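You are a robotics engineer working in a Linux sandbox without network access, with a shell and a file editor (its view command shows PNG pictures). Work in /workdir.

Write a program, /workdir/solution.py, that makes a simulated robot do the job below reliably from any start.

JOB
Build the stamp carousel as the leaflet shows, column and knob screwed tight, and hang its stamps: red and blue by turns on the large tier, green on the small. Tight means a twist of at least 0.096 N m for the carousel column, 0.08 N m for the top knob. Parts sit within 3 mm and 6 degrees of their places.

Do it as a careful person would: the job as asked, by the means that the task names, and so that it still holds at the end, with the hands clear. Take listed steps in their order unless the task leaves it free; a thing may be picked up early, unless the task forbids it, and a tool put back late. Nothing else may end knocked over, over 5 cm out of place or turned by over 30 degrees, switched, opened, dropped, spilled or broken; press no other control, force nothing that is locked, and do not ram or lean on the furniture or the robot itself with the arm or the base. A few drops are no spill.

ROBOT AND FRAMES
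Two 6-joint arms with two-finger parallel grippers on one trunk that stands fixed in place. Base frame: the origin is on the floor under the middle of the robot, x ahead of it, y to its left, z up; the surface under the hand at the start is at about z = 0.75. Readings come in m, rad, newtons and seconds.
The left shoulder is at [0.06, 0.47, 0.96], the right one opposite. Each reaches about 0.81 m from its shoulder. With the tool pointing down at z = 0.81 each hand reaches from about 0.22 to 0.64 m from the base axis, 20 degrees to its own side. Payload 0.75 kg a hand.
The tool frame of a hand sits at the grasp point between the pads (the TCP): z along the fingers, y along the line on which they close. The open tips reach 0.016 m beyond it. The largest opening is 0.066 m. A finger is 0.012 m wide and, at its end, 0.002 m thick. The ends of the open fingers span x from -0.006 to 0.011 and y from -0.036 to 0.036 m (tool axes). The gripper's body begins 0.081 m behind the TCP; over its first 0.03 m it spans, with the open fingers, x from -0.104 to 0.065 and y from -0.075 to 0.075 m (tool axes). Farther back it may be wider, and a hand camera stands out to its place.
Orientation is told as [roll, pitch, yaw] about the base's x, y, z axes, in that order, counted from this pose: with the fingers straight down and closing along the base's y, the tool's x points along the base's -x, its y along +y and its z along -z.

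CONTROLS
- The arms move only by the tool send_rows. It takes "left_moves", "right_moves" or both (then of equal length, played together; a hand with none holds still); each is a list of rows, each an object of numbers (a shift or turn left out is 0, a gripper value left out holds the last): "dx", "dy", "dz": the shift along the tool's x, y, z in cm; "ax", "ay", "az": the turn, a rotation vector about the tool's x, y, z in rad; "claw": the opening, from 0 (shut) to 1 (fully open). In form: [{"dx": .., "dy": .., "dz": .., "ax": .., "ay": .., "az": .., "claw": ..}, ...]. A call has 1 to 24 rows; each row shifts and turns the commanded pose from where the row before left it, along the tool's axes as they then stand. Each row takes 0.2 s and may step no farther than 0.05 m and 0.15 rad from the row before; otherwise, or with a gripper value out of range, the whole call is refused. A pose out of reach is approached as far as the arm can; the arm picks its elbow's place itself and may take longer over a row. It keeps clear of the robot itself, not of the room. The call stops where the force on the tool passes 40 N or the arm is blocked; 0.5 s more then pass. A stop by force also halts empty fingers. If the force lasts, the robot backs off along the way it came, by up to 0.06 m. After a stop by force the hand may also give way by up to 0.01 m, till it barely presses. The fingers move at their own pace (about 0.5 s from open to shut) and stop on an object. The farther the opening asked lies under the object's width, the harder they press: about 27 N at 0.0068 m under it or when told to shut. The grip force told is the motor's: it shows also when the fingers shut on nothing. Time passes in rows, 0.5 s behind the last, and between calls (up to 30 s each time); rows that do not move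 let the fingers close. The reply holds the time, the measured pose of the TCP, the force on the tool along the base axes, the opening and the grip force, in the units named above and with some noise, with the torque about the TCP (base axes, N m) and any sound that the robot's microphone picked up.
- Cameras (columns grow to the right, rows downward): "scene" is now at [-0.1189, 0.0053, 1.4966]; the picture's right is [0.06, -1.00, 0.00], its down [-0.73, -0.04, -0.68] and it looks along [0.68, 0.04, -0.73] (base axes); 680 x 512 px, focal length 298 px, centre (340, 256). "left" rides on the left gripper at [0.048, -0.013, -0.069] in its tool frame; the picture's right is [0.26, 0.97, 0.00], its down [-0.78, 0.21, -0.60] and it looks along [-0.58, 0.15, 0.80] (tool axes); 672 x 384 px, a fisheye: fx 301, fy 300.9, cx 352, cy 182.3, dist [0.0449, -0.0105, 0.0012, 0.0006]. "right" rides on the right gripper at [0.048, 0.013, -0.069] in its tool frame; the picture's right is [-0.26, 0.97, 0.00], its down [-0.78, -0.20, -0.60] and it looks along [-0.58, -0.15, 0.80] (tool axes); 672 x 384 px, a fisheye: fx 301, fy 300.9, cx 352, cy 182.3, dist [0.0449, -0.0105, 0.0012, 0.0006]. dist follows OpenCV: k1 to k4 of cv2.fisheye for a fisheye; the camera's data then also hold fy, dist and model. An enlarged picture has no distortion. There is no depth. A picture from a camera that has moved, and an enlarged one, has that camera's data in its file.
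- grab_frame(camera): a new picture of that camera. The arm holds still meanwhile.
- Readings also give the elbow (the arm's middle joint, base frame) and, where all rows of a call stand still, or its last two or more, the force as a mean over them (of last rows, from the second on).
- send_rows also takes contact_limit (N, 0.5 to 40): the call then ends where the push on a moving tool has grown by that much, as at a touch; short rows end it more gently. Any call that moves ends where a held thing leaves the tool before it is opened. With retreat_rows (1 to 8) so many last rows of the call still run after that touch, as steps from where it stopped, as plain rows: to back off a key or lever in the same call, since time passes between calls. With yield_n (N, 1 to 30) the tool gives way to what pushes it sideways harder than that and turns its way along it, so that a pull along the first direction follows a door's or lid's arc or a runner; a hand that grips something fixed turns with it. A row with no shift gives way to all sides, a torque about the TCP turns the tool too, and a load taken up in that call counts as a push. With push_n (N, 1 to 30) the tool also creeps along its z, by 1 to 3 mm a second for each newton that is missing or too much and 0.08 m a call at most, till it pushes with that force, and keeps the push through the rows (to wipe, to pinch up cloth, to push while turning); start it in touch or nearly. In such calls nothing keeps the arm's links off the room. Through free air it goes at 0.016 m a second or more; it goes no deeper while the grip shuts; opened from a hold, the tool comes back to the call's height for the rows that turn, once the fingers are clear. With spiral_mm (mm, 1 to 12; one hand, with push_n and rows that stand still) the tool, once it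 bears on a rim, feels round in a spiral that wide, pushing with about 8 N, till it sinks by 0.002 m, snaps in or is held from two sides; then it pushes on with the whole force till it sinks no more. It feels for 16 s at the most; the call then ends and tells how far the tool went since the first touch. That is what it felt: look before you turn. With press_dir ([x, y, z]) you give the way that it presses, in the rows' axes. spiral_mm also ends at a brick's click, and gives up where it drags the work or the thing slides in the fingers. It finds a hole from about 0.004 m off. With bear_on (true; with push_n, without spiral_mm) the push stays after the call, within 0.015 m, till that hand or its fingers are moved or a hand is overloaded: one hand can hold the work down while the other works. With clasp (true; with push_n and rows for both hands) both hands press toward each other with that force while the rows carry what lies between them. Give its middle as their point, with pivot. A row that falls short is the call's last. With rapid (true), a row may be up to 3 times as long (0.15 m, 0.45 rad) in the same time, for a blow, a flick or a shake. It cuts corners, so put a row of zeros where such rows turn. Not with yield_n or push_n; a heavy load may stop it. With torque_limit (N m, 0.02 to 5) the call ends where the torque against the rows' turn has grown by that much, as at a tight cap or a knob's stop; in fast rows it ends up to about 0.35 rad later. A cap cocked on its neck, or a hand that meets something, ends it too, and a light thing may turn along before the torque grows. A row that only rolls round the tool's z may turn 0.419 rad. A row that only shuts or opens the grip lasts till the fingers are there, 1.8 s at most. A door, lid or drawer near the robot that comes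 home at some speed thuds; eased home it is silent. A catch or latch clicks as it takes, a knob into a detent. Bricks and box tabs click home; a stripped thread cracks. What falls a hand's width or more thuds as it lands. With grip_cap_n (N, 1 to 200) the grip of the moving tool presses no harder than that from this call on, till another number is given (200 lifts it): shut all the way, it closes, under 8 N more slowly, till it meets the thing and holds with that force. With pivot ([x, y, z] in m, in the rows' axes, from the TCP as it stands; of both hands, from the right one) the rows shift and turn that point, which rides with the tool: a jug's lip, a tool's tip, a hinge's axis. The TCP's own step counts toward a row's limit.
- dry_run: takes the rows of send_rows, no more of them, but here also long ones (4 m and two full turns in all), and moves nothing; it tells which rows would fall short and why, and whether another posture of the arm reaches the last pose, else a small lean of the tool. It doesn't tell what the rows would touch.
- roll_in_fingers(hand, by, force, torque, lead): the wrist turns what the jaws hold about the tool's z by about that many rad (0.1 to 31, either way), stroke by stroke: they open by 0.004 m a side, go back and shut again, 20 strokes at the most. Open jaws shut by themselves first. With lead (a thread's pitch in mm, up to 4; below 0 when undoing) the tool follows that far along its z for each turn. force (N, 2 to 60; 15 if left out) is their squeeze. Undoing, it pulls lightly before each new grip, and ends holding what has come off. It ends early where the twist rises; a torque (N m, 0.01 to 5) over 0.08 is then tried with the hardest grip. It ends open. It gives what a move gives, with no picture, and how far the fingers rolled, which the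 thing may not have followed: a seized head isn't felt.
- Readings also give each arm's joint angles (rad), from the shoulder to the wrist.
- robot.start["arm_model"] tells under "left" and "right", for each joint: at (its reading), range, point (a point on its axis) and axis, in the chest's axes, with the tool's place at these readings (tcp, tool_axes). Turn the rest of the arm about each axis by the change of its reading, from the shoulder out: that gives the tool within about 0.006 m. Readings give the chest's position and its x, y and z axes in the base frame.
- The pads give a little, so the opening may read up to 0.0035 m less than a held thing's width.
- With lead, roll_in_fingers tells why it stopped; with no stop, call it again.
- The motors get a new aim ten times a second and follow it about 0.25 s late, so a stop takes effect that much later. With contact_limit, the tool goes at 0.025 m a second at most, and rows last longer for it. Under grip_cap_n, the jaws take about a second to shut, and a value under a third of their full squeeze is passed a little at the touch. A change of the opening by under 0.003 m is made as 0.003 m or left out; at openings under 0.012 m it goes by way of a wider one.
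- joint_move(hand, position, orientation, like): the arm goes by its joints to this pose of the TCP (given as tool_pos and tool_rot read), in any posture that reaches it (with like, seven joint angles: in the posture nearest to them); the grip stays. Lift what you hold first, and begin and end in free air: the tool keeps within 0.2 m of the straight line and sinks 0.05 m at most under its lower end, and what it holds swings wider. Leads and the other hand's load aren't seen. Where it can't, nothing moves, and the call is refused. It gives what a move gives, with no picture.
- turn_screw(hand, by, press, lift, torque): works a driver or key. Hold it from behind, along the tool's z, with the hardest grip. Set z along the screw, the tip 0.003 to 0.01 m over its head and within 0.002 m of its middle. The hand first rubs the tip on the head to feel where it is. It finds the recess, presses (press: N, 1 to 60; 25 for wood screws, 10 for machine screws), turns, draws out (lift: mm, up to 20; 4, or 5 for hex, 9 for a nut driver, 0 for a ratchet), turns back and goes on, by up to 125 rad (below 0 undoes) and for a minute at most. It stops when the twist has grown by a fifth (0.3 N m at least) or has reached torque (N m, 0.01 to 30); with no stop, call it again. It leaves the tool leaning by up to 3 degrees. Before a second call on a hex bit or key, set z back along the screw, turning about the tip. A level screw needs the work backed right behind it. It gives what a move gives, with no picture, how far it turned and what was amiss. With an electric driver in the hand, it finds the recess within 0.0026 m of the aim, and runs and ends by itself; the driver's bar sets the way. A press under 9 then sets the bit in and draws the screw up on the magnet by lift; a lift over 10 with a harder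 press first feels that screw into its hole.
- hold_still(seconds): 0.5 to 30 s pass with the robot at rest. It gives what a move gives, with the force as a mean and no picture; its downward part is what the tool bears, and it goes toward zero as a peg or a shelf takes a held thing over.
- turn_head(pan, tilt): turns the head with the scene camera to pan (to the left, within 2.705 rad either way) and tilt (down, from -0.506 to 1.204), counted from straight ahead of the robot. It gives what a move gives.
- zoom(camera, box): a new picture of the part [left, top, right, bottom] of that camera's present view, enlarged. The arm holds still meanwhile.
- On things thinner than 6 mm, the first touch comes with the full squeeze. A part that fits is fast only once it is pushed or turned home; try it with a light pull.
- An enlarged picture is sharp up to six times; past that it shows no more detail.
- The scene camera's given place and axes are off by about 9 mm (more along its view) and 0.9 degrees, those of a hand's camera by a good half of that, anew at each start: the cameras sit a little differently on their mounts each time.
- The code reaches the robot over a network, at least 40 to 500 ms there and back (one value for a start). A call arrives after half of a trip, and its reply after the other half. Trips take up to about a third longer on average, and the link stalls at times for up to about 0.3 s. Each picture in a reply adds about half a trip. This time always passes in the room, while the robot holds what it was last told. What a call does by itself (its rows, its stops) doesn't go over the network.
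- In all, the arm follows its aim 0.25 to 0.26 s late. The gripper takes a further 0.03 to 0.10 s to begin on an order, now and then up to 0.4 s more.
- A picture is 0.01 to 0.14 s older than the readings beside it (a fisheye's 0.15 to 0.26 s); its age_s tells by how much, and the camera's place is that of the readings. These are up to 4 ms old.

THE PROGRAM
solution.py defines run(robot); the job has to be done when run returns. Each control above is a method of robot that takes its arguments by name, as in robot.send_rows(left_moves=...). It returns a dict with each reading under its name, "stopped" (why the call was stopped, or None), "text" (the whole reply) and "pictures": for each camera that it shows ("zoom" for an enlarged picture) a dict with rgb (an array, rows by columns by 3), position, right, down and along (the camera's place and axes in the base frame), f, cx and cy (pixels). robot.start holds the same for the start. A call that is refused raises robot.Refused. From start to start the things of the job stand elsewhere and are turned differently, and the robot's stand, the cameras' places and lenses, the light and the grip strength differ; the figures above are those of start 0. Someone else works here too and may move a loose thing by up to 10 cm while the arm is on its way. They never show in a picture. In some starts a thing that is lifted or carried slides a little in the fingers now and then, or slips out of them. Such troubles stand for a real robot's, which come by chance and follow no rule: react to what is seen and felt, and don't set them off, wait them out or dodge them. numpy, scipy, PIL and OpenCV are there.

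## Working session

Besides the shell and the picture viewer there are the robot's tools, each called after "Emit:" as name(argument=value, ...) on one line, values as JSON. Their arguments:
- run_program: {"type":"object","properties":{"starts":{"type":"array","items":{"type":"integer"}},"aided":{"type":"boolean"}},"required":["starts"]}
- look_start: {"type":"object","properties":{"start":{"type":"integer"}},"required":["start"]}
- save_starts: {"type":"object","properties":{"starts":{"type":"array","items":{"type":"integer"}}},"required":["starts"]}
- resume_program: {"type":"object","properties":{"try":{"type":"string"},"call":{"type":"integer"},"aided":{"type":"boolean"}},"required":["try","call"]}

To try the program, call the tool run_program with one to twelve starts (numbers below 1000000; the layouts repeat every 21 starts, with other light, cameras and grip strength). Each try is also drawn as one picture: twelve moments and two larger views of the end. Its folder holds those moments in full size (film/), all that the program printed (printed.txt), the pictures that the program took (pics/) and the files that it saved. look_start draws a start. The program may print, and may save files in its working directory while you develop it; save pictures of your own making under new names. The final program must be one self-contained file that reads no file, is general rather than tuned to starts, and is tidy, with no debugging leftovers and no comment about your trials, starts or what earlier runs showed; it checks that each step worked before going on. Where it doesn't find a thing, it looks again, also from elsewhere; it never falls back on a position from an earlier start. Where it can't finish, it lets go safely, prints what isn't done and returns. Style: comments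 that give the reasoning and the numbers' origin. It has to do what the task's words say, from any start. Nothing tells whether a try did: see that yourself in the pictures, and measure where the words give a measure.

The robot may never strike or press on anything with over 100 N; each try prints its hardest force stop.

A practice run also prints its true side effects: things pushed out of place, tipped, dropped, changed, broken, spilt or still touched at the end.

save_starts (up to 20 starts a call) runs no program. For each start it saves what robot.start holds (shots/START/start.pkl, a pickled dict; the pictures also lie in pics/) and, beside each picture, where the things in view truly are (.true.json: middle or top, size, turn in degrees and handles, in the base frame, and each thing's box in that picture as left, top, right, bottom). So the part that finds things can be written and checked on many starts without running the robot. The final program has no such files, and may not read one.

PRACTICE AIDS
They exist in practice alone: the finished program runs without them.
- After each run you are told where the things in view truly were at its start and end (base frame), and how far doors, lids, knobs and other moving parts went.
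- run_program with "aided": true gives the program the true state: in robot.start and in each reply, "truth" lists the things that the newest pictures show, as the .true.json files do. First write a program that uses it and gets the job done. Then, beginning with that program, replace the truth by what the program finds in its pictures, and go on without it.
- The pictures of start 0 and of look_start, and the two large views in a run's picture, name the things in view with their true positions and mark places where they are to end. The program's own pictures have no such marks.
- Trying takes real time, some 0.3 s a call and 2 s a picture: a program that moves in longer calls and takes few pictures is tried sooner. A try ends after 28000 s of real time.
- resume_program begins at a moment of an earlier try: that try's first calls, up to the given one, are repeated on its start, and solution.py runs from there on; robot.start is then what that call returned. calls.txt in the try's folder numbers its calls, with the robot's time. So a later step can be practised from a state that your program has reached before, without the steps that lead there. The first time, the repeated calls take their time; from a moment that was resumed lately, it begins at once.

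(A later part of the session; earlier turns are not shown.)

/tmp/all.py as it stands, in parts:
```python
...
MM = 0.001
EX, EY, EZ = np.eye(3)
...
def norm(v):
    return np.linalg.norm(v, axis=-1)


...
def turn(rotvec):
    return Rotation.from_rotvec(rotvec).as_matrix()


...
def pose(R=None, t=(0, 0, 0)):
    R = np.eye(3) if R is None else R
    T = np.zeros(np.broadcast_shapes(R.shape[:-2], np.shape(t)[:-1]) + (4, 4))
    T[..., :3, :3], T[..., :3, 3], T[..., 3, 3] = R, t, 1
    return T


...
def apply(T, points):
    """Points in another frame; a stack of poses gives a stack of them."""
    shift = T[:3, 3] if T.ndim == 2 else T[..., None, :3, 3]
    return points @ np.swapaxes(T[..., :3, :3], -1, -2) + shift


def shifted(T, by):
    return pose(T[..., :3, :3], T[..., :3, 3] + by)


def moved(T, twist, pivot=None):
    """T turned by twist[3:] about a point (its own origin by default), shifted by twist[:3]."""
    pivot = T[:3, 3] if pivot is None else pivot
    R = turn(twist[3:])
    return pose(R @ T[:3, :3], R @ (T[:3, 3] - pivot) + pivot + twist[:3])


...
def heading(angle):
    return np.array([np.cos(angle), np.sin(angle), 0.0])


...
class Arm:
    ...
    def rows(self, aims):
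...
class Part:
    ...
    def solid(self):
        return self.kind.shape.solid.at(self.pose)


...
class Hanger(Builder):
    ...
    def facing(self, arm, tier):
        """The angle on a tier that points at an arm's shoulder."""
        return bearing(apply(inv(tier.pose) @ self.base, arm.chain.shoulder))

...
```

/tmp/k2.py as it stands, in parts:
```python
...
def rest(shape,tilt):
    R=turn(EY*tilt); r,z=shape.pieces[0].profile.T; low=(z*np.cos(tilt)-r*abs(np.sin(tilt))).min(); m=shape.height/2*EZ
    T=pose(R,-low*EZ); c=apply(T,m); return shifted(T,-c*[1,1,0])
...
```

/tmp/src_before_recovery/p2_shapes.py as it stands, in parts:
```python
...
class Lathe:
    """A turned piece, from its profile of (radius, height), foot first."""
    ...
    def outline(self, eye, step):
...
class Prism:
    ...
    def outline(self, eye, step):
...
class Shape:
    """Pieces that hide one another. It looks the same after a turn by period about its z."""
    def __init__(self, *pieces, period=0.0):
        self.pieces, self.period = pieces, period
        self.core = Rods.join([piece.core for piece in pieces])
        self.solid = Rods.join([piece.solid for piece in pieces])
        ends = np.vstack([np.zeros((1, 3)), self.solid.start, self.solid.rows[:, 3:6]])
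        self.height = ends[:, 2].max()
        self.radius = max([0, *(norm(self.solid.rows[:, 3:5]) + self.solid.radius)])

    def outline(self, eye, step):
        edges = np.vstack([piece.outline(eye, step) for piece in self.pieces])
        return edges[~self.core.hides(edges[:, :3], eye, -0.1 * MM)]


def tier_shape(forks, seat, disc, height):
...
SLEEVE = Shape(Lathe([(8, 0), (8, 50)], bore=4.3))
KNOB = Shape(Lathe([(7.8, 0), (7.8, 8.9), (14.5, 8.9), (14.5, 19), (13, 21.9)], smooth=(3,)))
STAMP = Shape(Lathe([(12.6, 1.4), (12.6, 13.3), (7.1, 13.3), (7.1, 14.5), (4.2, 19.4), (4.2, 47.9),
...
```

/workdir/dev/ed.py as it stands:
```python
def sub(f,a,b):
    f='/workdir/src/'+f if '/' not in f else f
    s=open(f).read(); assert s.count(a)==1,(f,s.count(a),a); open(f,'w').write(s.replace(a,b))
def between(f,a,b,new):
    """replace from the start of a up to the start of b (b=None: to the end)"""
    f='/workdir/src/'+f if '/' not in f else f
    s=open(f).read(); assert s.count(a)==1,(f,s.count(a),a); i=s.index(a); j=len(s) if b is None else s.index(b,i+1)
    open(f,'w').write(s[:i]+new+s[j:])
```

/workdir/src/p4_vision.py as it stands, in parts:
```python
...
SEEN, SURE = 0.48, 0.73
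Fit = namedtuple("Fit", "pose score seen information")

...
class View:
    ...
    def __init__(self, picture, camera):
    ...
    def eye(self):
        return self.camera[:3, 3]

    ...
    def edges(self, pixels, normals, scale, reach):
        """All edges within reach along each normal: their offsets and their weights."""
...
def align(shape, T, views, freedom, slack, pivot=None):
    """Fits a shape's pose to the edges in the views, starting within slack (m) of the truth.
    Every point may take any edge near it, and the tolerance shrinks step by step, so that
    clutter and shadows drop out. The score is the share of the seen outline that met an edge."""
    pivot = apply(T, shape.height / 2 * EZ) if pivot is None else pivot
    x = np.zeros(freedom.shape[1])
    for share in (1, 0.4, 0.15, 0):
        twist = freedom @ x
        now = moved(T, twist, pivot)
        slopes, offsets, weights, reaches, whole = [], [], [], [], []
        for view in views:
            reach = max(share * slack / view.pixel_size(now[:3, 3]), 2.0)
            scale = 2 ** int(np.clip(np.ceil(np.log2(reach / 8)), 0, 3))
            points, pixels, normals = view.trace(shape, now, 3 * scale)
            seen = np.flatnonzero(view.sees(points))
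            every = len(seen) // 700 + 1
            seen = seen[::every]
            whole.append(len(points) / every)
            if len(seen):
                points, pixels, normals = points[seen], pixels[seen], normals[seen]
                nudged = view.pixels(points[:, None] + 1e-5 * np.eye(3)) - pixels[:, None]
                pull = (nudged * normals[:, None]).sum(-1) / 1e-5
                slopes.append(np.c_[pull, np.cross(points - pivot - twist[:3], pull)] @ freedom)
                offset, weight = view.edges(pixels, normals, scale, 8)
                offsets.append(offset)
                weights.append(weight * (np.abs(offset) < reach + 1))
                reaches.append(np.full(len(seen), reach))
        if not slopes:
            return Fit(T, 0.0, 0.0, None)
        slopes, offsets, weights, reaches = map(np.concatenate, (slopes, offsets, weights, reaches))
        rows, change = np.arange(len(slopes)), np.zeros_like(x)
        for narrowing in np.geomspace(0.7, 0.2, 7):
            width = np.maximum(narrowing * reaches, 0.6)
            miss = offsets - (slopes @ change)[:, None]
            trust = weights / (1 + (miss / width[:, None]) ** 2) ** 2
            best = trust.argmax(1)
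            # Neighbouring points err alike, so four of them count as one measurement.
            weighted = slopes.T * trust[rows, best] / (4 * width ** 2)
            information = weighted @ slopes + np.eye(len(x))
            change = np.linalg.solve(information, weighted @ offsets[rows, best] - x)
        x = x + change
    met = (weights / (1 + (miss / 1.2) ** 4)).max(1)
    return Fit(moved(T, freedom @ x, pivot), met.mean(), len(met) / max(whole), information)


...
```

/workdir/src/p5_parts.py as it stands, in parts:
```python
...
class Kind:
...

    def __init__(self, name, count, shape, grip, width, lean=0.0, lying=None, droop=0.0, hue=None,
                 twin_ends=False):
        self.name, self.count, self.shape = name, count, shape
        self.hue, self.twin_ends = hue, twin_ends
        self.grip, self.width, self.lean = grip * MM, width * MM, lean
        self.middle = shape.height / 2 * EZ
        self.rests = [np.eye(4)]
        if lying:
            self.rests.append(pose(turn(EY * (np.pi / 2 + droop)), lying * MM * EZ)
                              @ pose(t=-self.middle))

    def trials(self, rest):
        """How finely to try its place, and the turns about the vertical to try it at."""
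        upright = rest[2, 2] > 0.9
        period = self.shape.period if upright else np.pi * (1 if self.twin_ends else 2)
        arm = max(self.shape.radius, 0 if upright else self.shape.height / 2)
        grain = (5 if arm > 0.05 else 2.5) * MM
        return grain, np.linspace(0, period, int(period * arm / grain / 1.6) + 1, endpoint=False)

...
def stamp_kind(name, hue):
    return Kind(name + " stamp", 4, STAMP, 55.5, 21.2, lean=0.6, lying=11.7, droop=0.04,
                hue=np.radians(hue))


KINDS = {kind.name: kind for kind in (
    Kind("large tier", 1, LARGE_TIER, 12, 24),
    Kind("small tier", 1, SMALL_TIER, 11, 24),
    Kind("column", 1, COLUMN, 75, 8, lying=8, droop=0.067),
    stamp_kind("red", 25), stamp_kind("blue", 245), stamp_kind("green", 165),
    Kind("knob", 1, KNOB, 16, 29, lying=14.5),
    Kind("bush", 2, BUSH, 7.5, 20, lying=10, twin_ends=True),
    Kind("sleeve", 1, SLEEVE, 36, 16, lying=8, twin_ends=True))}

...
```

View /tmp/a.png

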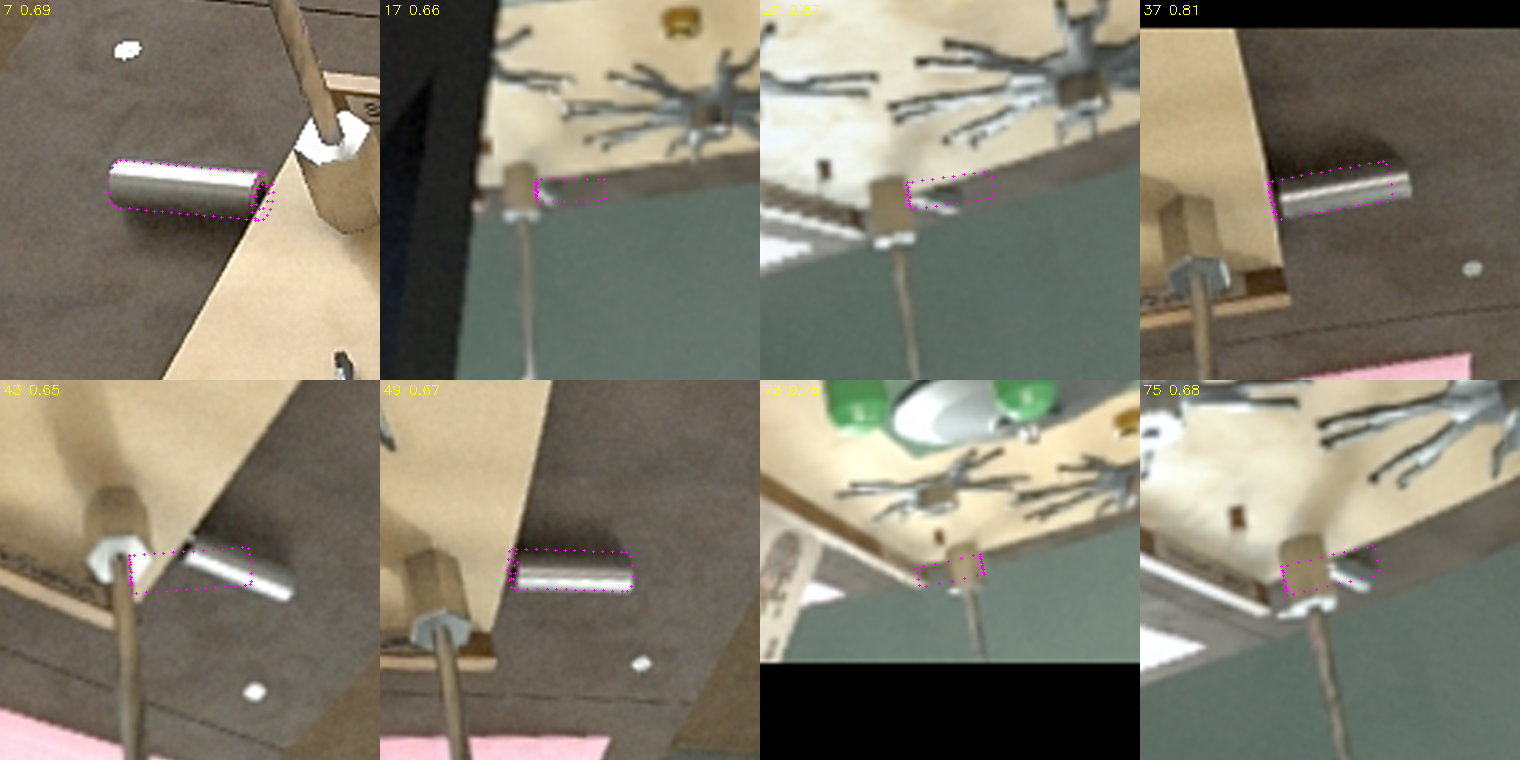

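```bash
cd /workdir && python3 - <<'EOF'
exec(open('/workdir/dev/ed.py').read())
sub('src/p2_shapes.py',"KNOB = Shape(Lathe([(7.8, 0), (7.8, 8.9), (14.5, 8.9), (14.5, 19), (13, 21.9)], smooth=(3,)))","KNOB = Shape(Lathe([(3, 0), (8.1, 0), (8.1, 5.5), (14.8, 9.3), (14.8, 17.7), (13, 22)], smooth=(4,)))")
EOF
cat dev/ed.py; ls dev; ls runs/005_start3 runs/005_start3/pics | head -30; cat dev/ds.py; grep -n "lay{" dev/*.py | head
```

```text
def sub(f,a,b):
    f='/workdir/src/'+f if '/' not in f else f
    s=open(f).read(); assert s.count(a)==1,(f,s.count(a),a); open(f,'w').write(s.replace(a,b))
def between(f,a,b,new):
    """replace from the start of a up to the start of b (b=None: to the end)"""
    f='/workdir/src/'+f if '/' not in f else f
    s=open(f).read(); assert s.count(a)==1,(f,s.count(a),a); i=s.index(a); j=len(s) if b is None else s.index(b,i+1)
    open(f,'w').write(s[:i]+new+s[j:])
common.py
dry.py
ds.py
ed.py
fake.py
kin0.py
lay0.pkl
lay12.pkl
lay14.pkl
lay16.pkl
lay19.pkl
lay2.pkl
lay3.pkl
lay5.pkl
lay7.pkl
lay9.pkl
lib.py
m_board.py
m_board2.py
m_board3.py
m_finger.py
m_kin.py
m_kin2.py
m_parts.py
m_parts2.py
m_tier.py
m_tier2.py
m_tier3.py
mk_layouts.py
plan_all.py
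r.py
stop.py
t_survey.py
top.py
v0.py
x1.py
x2.py
x3.py
x4.py
x5.py
x6.py
x7.py
x8.py
x9.py
x_base.py
runs/005_start3:
calls.txt
film
film.png
log.pkl
pics
printed.txt
solution.py

runs/005_start3/pics:
000_left.json
000_left.png
000_right.json
000_right.png
000_scene.json
000_scene.png
002_scene.json
002_scene.png
003_zoom.json
003_zoom.png
004_zoom.json
004_zoom.png
005_zoom.json
005_zoom.png
import json,pickle,glob,cv2,numpy as np,os
def load_run(d):
    L=pickle.load(open(d+'/log.pkl','rb'))
    fs=sorted([f for f in glob.glob(d+'/pics/*.png') if not os.path.basename(f).startswith('000_')],key=lambda f:int(os.path.basename(f).split('_')[0]))
    assert len(fs)==len(L['pics']),(len(fs),len(L['pics']))
    for f,p in zip(fs,L['pics']): p['file']=f; p['rgb']=cv2.imread(f)[:,:,::-1].copy()
    return L
def proj(p,P):
    d=np.asarray(P)-p['position']; x,y,z=d@p['right'],d@p['down'],d@p['along']
    if p.get('model')=='fisheye':
        r=np.hypot(x,y); th=np.arctan2(r,z); k=p['dist']; td=th*(1+k[0]*th**2+k[1]*th**4+k[2]*th**6+k[3]*th**8)
        return np.stack([p['cx']+p['f']*td*x/r,p['cy']+p['fy']*td*y/r],-1)
    return np.stack([p['cx']+p['f']*x/z,p['cy']+p['f']*y/z],-1)
def ortho(pics,z=0.762,res=0.002,xr=(0.15,0.75),yr=(-0.5,0.8)):
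    xs=np.arange(xr[1],xr[0],-res); ys=np.arange(yr[1],yr[0],-res)
    G=np.stack(list(np.meshgrid(xs,ys,indexing='ij'))+[np.full((len(xs),len(ys)),z)],-1)
    out=np.zeros(G.shape,np.uint8)
    for p in pics:
        uv=proj(p,G).astype(np.float32); h,w=p['rgb'].shape[:2]
        m=(uv[...,0]>0)&(uv[...,0]<w-1)&(uv[...,1]>0)&(uv[...,1]<h-1)
        out[m]=cv2.remap(p['rgb'],uv[...,0],uv[...,1],cv2.INTER_LINEAR)[m]
    return out
dev/mk_layouts.py:13:    pickle.dump(dict(base=b.base,parts=[(p.kind.name,p.pose,p.score) for p in P]),open(f'/workdir/dev/lay{n}.pkl','wb'))
dev/plan_all.py:17:    d=pickle.load(open(f'dev/lay{n}.pkl','rb')); F=Fake(pickle.load(open(f'shots/{n}/start.pkl','rb'))); b=Job(F); b.base=d['base']
```

```bash
cd /workdir && cat dev/mk_layouts.py dev/fake.py; python3 - <<'EOF'
exec(open('/workdir/dev/ed.py').read())
sub('p4_vision.py','Fit = namedtuple("Fit", "pose score seen information")','Fit = namedtuple("Fit", "pose score weakest seen information")')
sub('p4_vision.py','''        slopes, offsets, weights, reaches, whole = [], [], [], [], []''','''        slopes, offsets, weights, reaches, ways, whole = [], [], [], [], [], []''')
sub('p4_vision.py','''                reaches.append(np.full(len(seen), reach))
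''','''                reaches.append(np.full(len(seen), reach))
                ways.append(normals)
''')
sub('p4_vision.py','return Fit(T, 0.0, 0.0, None)','return Fit(T, 0.0, 0.0, 0.0, None)')
sub('p4_vision.py','''    return Fit(moved(T, freedom @ x, pivot), met.mean(), len(met) / max(whole), information)''','''    facing = np.array([np.vstack(ways) @ heading(k * np.pi / 12)[:2] for k in range(12)]) ** 4
    weakest = (facing @ met / (facing.sum(1) + 1)).min()
    return Fit(moved(T, freedom @ x, pivot), met.mean(), weakest, len(met) / max(whole), information)''')
sub('p5_parts.py','''    def __init__(self, name, count, shape, grip, width, lean=0.0, lying=None, droop=0.0, hue=None,
                 twin_ends=False):''','''    def __init__(self, name, count, shape, grip, width, lean=0.0, tilts=(), hue=None, twin_ends=False):''')
between('p5_parts.py','        self.rests = [np.eye(4)]','    def trials','''        self.rests = [np.eye(4)]
        for tilt in np.radians(tilts):
            T = pose(turn(tilt * EY)) @ pose(t=-self.middle)
            self.rests.append(shifted(T, -apply(T, shape.corners)[:, 2].min() * EZ))

''')
sub('p5_parts.py','upright = rest[2, 2] > 0.9','upright = abs(rest[2, 2]) > 0.9')
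sub('p5_parts.py','lying=11.7, droop=0.04,\n                hue','tilts=[92.3], hue')
sub('p5_parts.py','lying=8, droop=0.067','tilts=[93.8]')
sub('p5_parts.py','16, 29, lying=14.5','15, 29.6, tilts=[90, 54.5, 180]')
sub('p5_parts.py','lying=10,','tilts=[90],')
sub('p5_parts.py','lying=8, twin','tilts=[90], twin')
sub('p2_shapes.py','''        self.radius = max([0, *(norm(self.solid.rows[:, 3:5]) + self.solid.radius)])
''','''        self.radius = max([0, *(norm(self.solid.rows[:, 3:5]) + self.solid.radius)])

    @property
    def corners(self):
        """Points on its rims and edges."""
        return np.vstack([self.outline(eye, 2 * MM)[:, :3] for eye in (EX, -EX)])
''')
EOF
python3 - <<'EOF'
exec(open('/workdir/dev/lib.py').read())
for k in KINDS.values(): print(k.name,[ (apply(r,k.middle)*1e3).round(1) for r in k.rests])
EOF
```

```text
exec(open('/workdir/dev/lib.py').read())
B=pickle.load(open('/tmp/boards.pkl','rb'))
ALL={'large tier':1,'small tier':1,'column':1,'red stamp':4,'blue stamp':4,'green stamp':4,'knob':1,'bush':2,'sleeve':1}
class R: pass
for n in map(int,sys.argv[1:]):
    r=R(); r.start=pickle.load(open(f'shots/{n}/start.pkl','rb')); b=Bench(r)
    L=load_run(f'runs/005_start{n}'); V=[View(p,told_camera(p)) for p in L['pics'][1:]]
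    for v in V: b.mask_deck(v,.02)
    f=align(BOARD,pose(t=B[n][:3,3]),V,LOOSE,.015); b.base=inv(f.pose)
    for v in V: v.camera=b.base@v.camera; v.covered[:]=0
    t=time.time(); P=b.survey(V,ALL)
    print(n,len(P),f'{time.time()-t:.0f}s',' '.join(f'{p.kind.name[:3]}{p.score:.2f}'+('L' if p.pose[2,2]<.9 else '') for p in P),flush=True)
    pickle.dump(dict(base=b.base,parts=[(p.kind.name,p.pose,p.score) for p in P]),open(f'/workdir/dev/lay{n}.pkl','wb'))
"""kinematic stand-in: rows are followed exactly, pictures are blank. exec after lib.py"""
class Fake:
    Refused=RuntimeError
    def __init__(s,start,replies=None):
        s.start=start; s.t=0; s.calls=0; s.T={}; s.gap={}; s.width=lambda name:0; s.floor=lambda name,T:T
        for k,n in enumerate(('left','right')):
            r=replies[k] if replies else start
            s.T[n]=pose(Rotation.from_euler('xyz',r[n+'_tool_rot']).as_matrix()@TOOL_DOWN,r[n+'_tool_pos']); s.gap[n]=r[n+'_finger_gap']
    def reply(s,**more):
        s.calls+=1; r=dict(t=s.t,stopped=None,text='',pictures={})
        for n,T in s.T.items():
            r.update({n+'_tool_pos':T[:3,3].copy(),n+'_tool_rot':Rotation.from_matrix(T[:3,:3]@TOOL_DOWN).as_euler('xyz'),n+'_finger_gap':s.gap[n],n+'_joint angles':[0]*7,n+'_force':[0,0,0],n+'_ft_torque':[0,0,0],n+'_grip_force':0})
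        r.update(more); return r
    def send_rows(s,left_moves=None,right_moves=None,**kw):
        for n,rows in (('left',left_moves),('right',right_moves)):
            assert rows is None or 1<=len(rows)<=24
            for r in rows or []:
                d=np.array([r.get(k,0) for k in('dx','dy','dz')])/100; a=np.array([r.get(k,0) for k in('ax','ay','az')])
                assert np.isfinite(d).all() and norm(d)<=.05 and (norm(a)<=.15 or (norm(a[:2])==0 and norm(a)<=.419)),r
                s.T[n]=s.T[n]@pose(turn(a),d); s.t+=.2
                if 'claw' in r: assert 0<=r['claw']<=1; s.gap[n]=max(r['claw']*OPEN,s.width(n) if r['claw']==0 else 0)
        s.t+=.8; return s.reply()
    def joint_move(s,hand,position,orientation,like=None):
        s.T[hand]=pose(Rotation.from_euler('xyz',orientation).as_matrix()@TOOL_DOWN,position); s.t+=2; return s.reply()
    def hold_still(s,seconds): s.t+=seconds; return s.reply()
def blind():
    global peek,show
    Arm.look=lambda arm: View(arm.lens,arm.model.camera(arm.q))
    Hands.find_resting=Hands.find_held=Builder.sight_stack=lambda *a,**k:None
    peek=show=lambda *a,**k:None
large tier [array([0. , 0. , 9.5])]
small tier [array([0. , 0. , 8.5])]
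column [array([ 0. ,  0. , 74.5]), array([0. , 0. , 9.8])]
red stamp [array([ 0. ,  0. , 32.8]), array([ 0. ,  0. , 11.8])]
blue stamp [array([ 0. ,  0. , 32.8]), array([ 0. ,  0. , 11.8])]
green stamp [array([ 0. ,  0. , 32.8]), array([ 0. ,  0. , 11.8])]
knob [array([ 0.,  0., 11.]), array([ 0. ,  0. , 14.8]), array([ 0.,  0., 13.]), array([ 0.,  0., 11.])]
bush [array([0., 0., 5.]), array([0. , 0. , 9.6])]
sleeve [array([ 0.,  0., 25.]), array([0. , 0. , 7.9])]
```

```bash
cd /workdir && ls && wc -l src/*.py
```

```text
build.py
dev
mont.py
pics
runs
shots
show_truth.py
solution.py
src
start0
     9 src/p0_head.py
   187 src/p1_geometry.py
   191 src/p2_shapes.py
   132 src/p3_kinematics.py
   231 src/p4_vision.py
    96 src/p5_parts.py
   181 src/p6_arm.py
   280 src/p7_bench.py
   284 src/p8_handling.py
   302 src/p9_job.py
   206 src/p9b_stamps.py
   231 src/p9c_job.py
    66 src/z_dev.py
  2396 total
```

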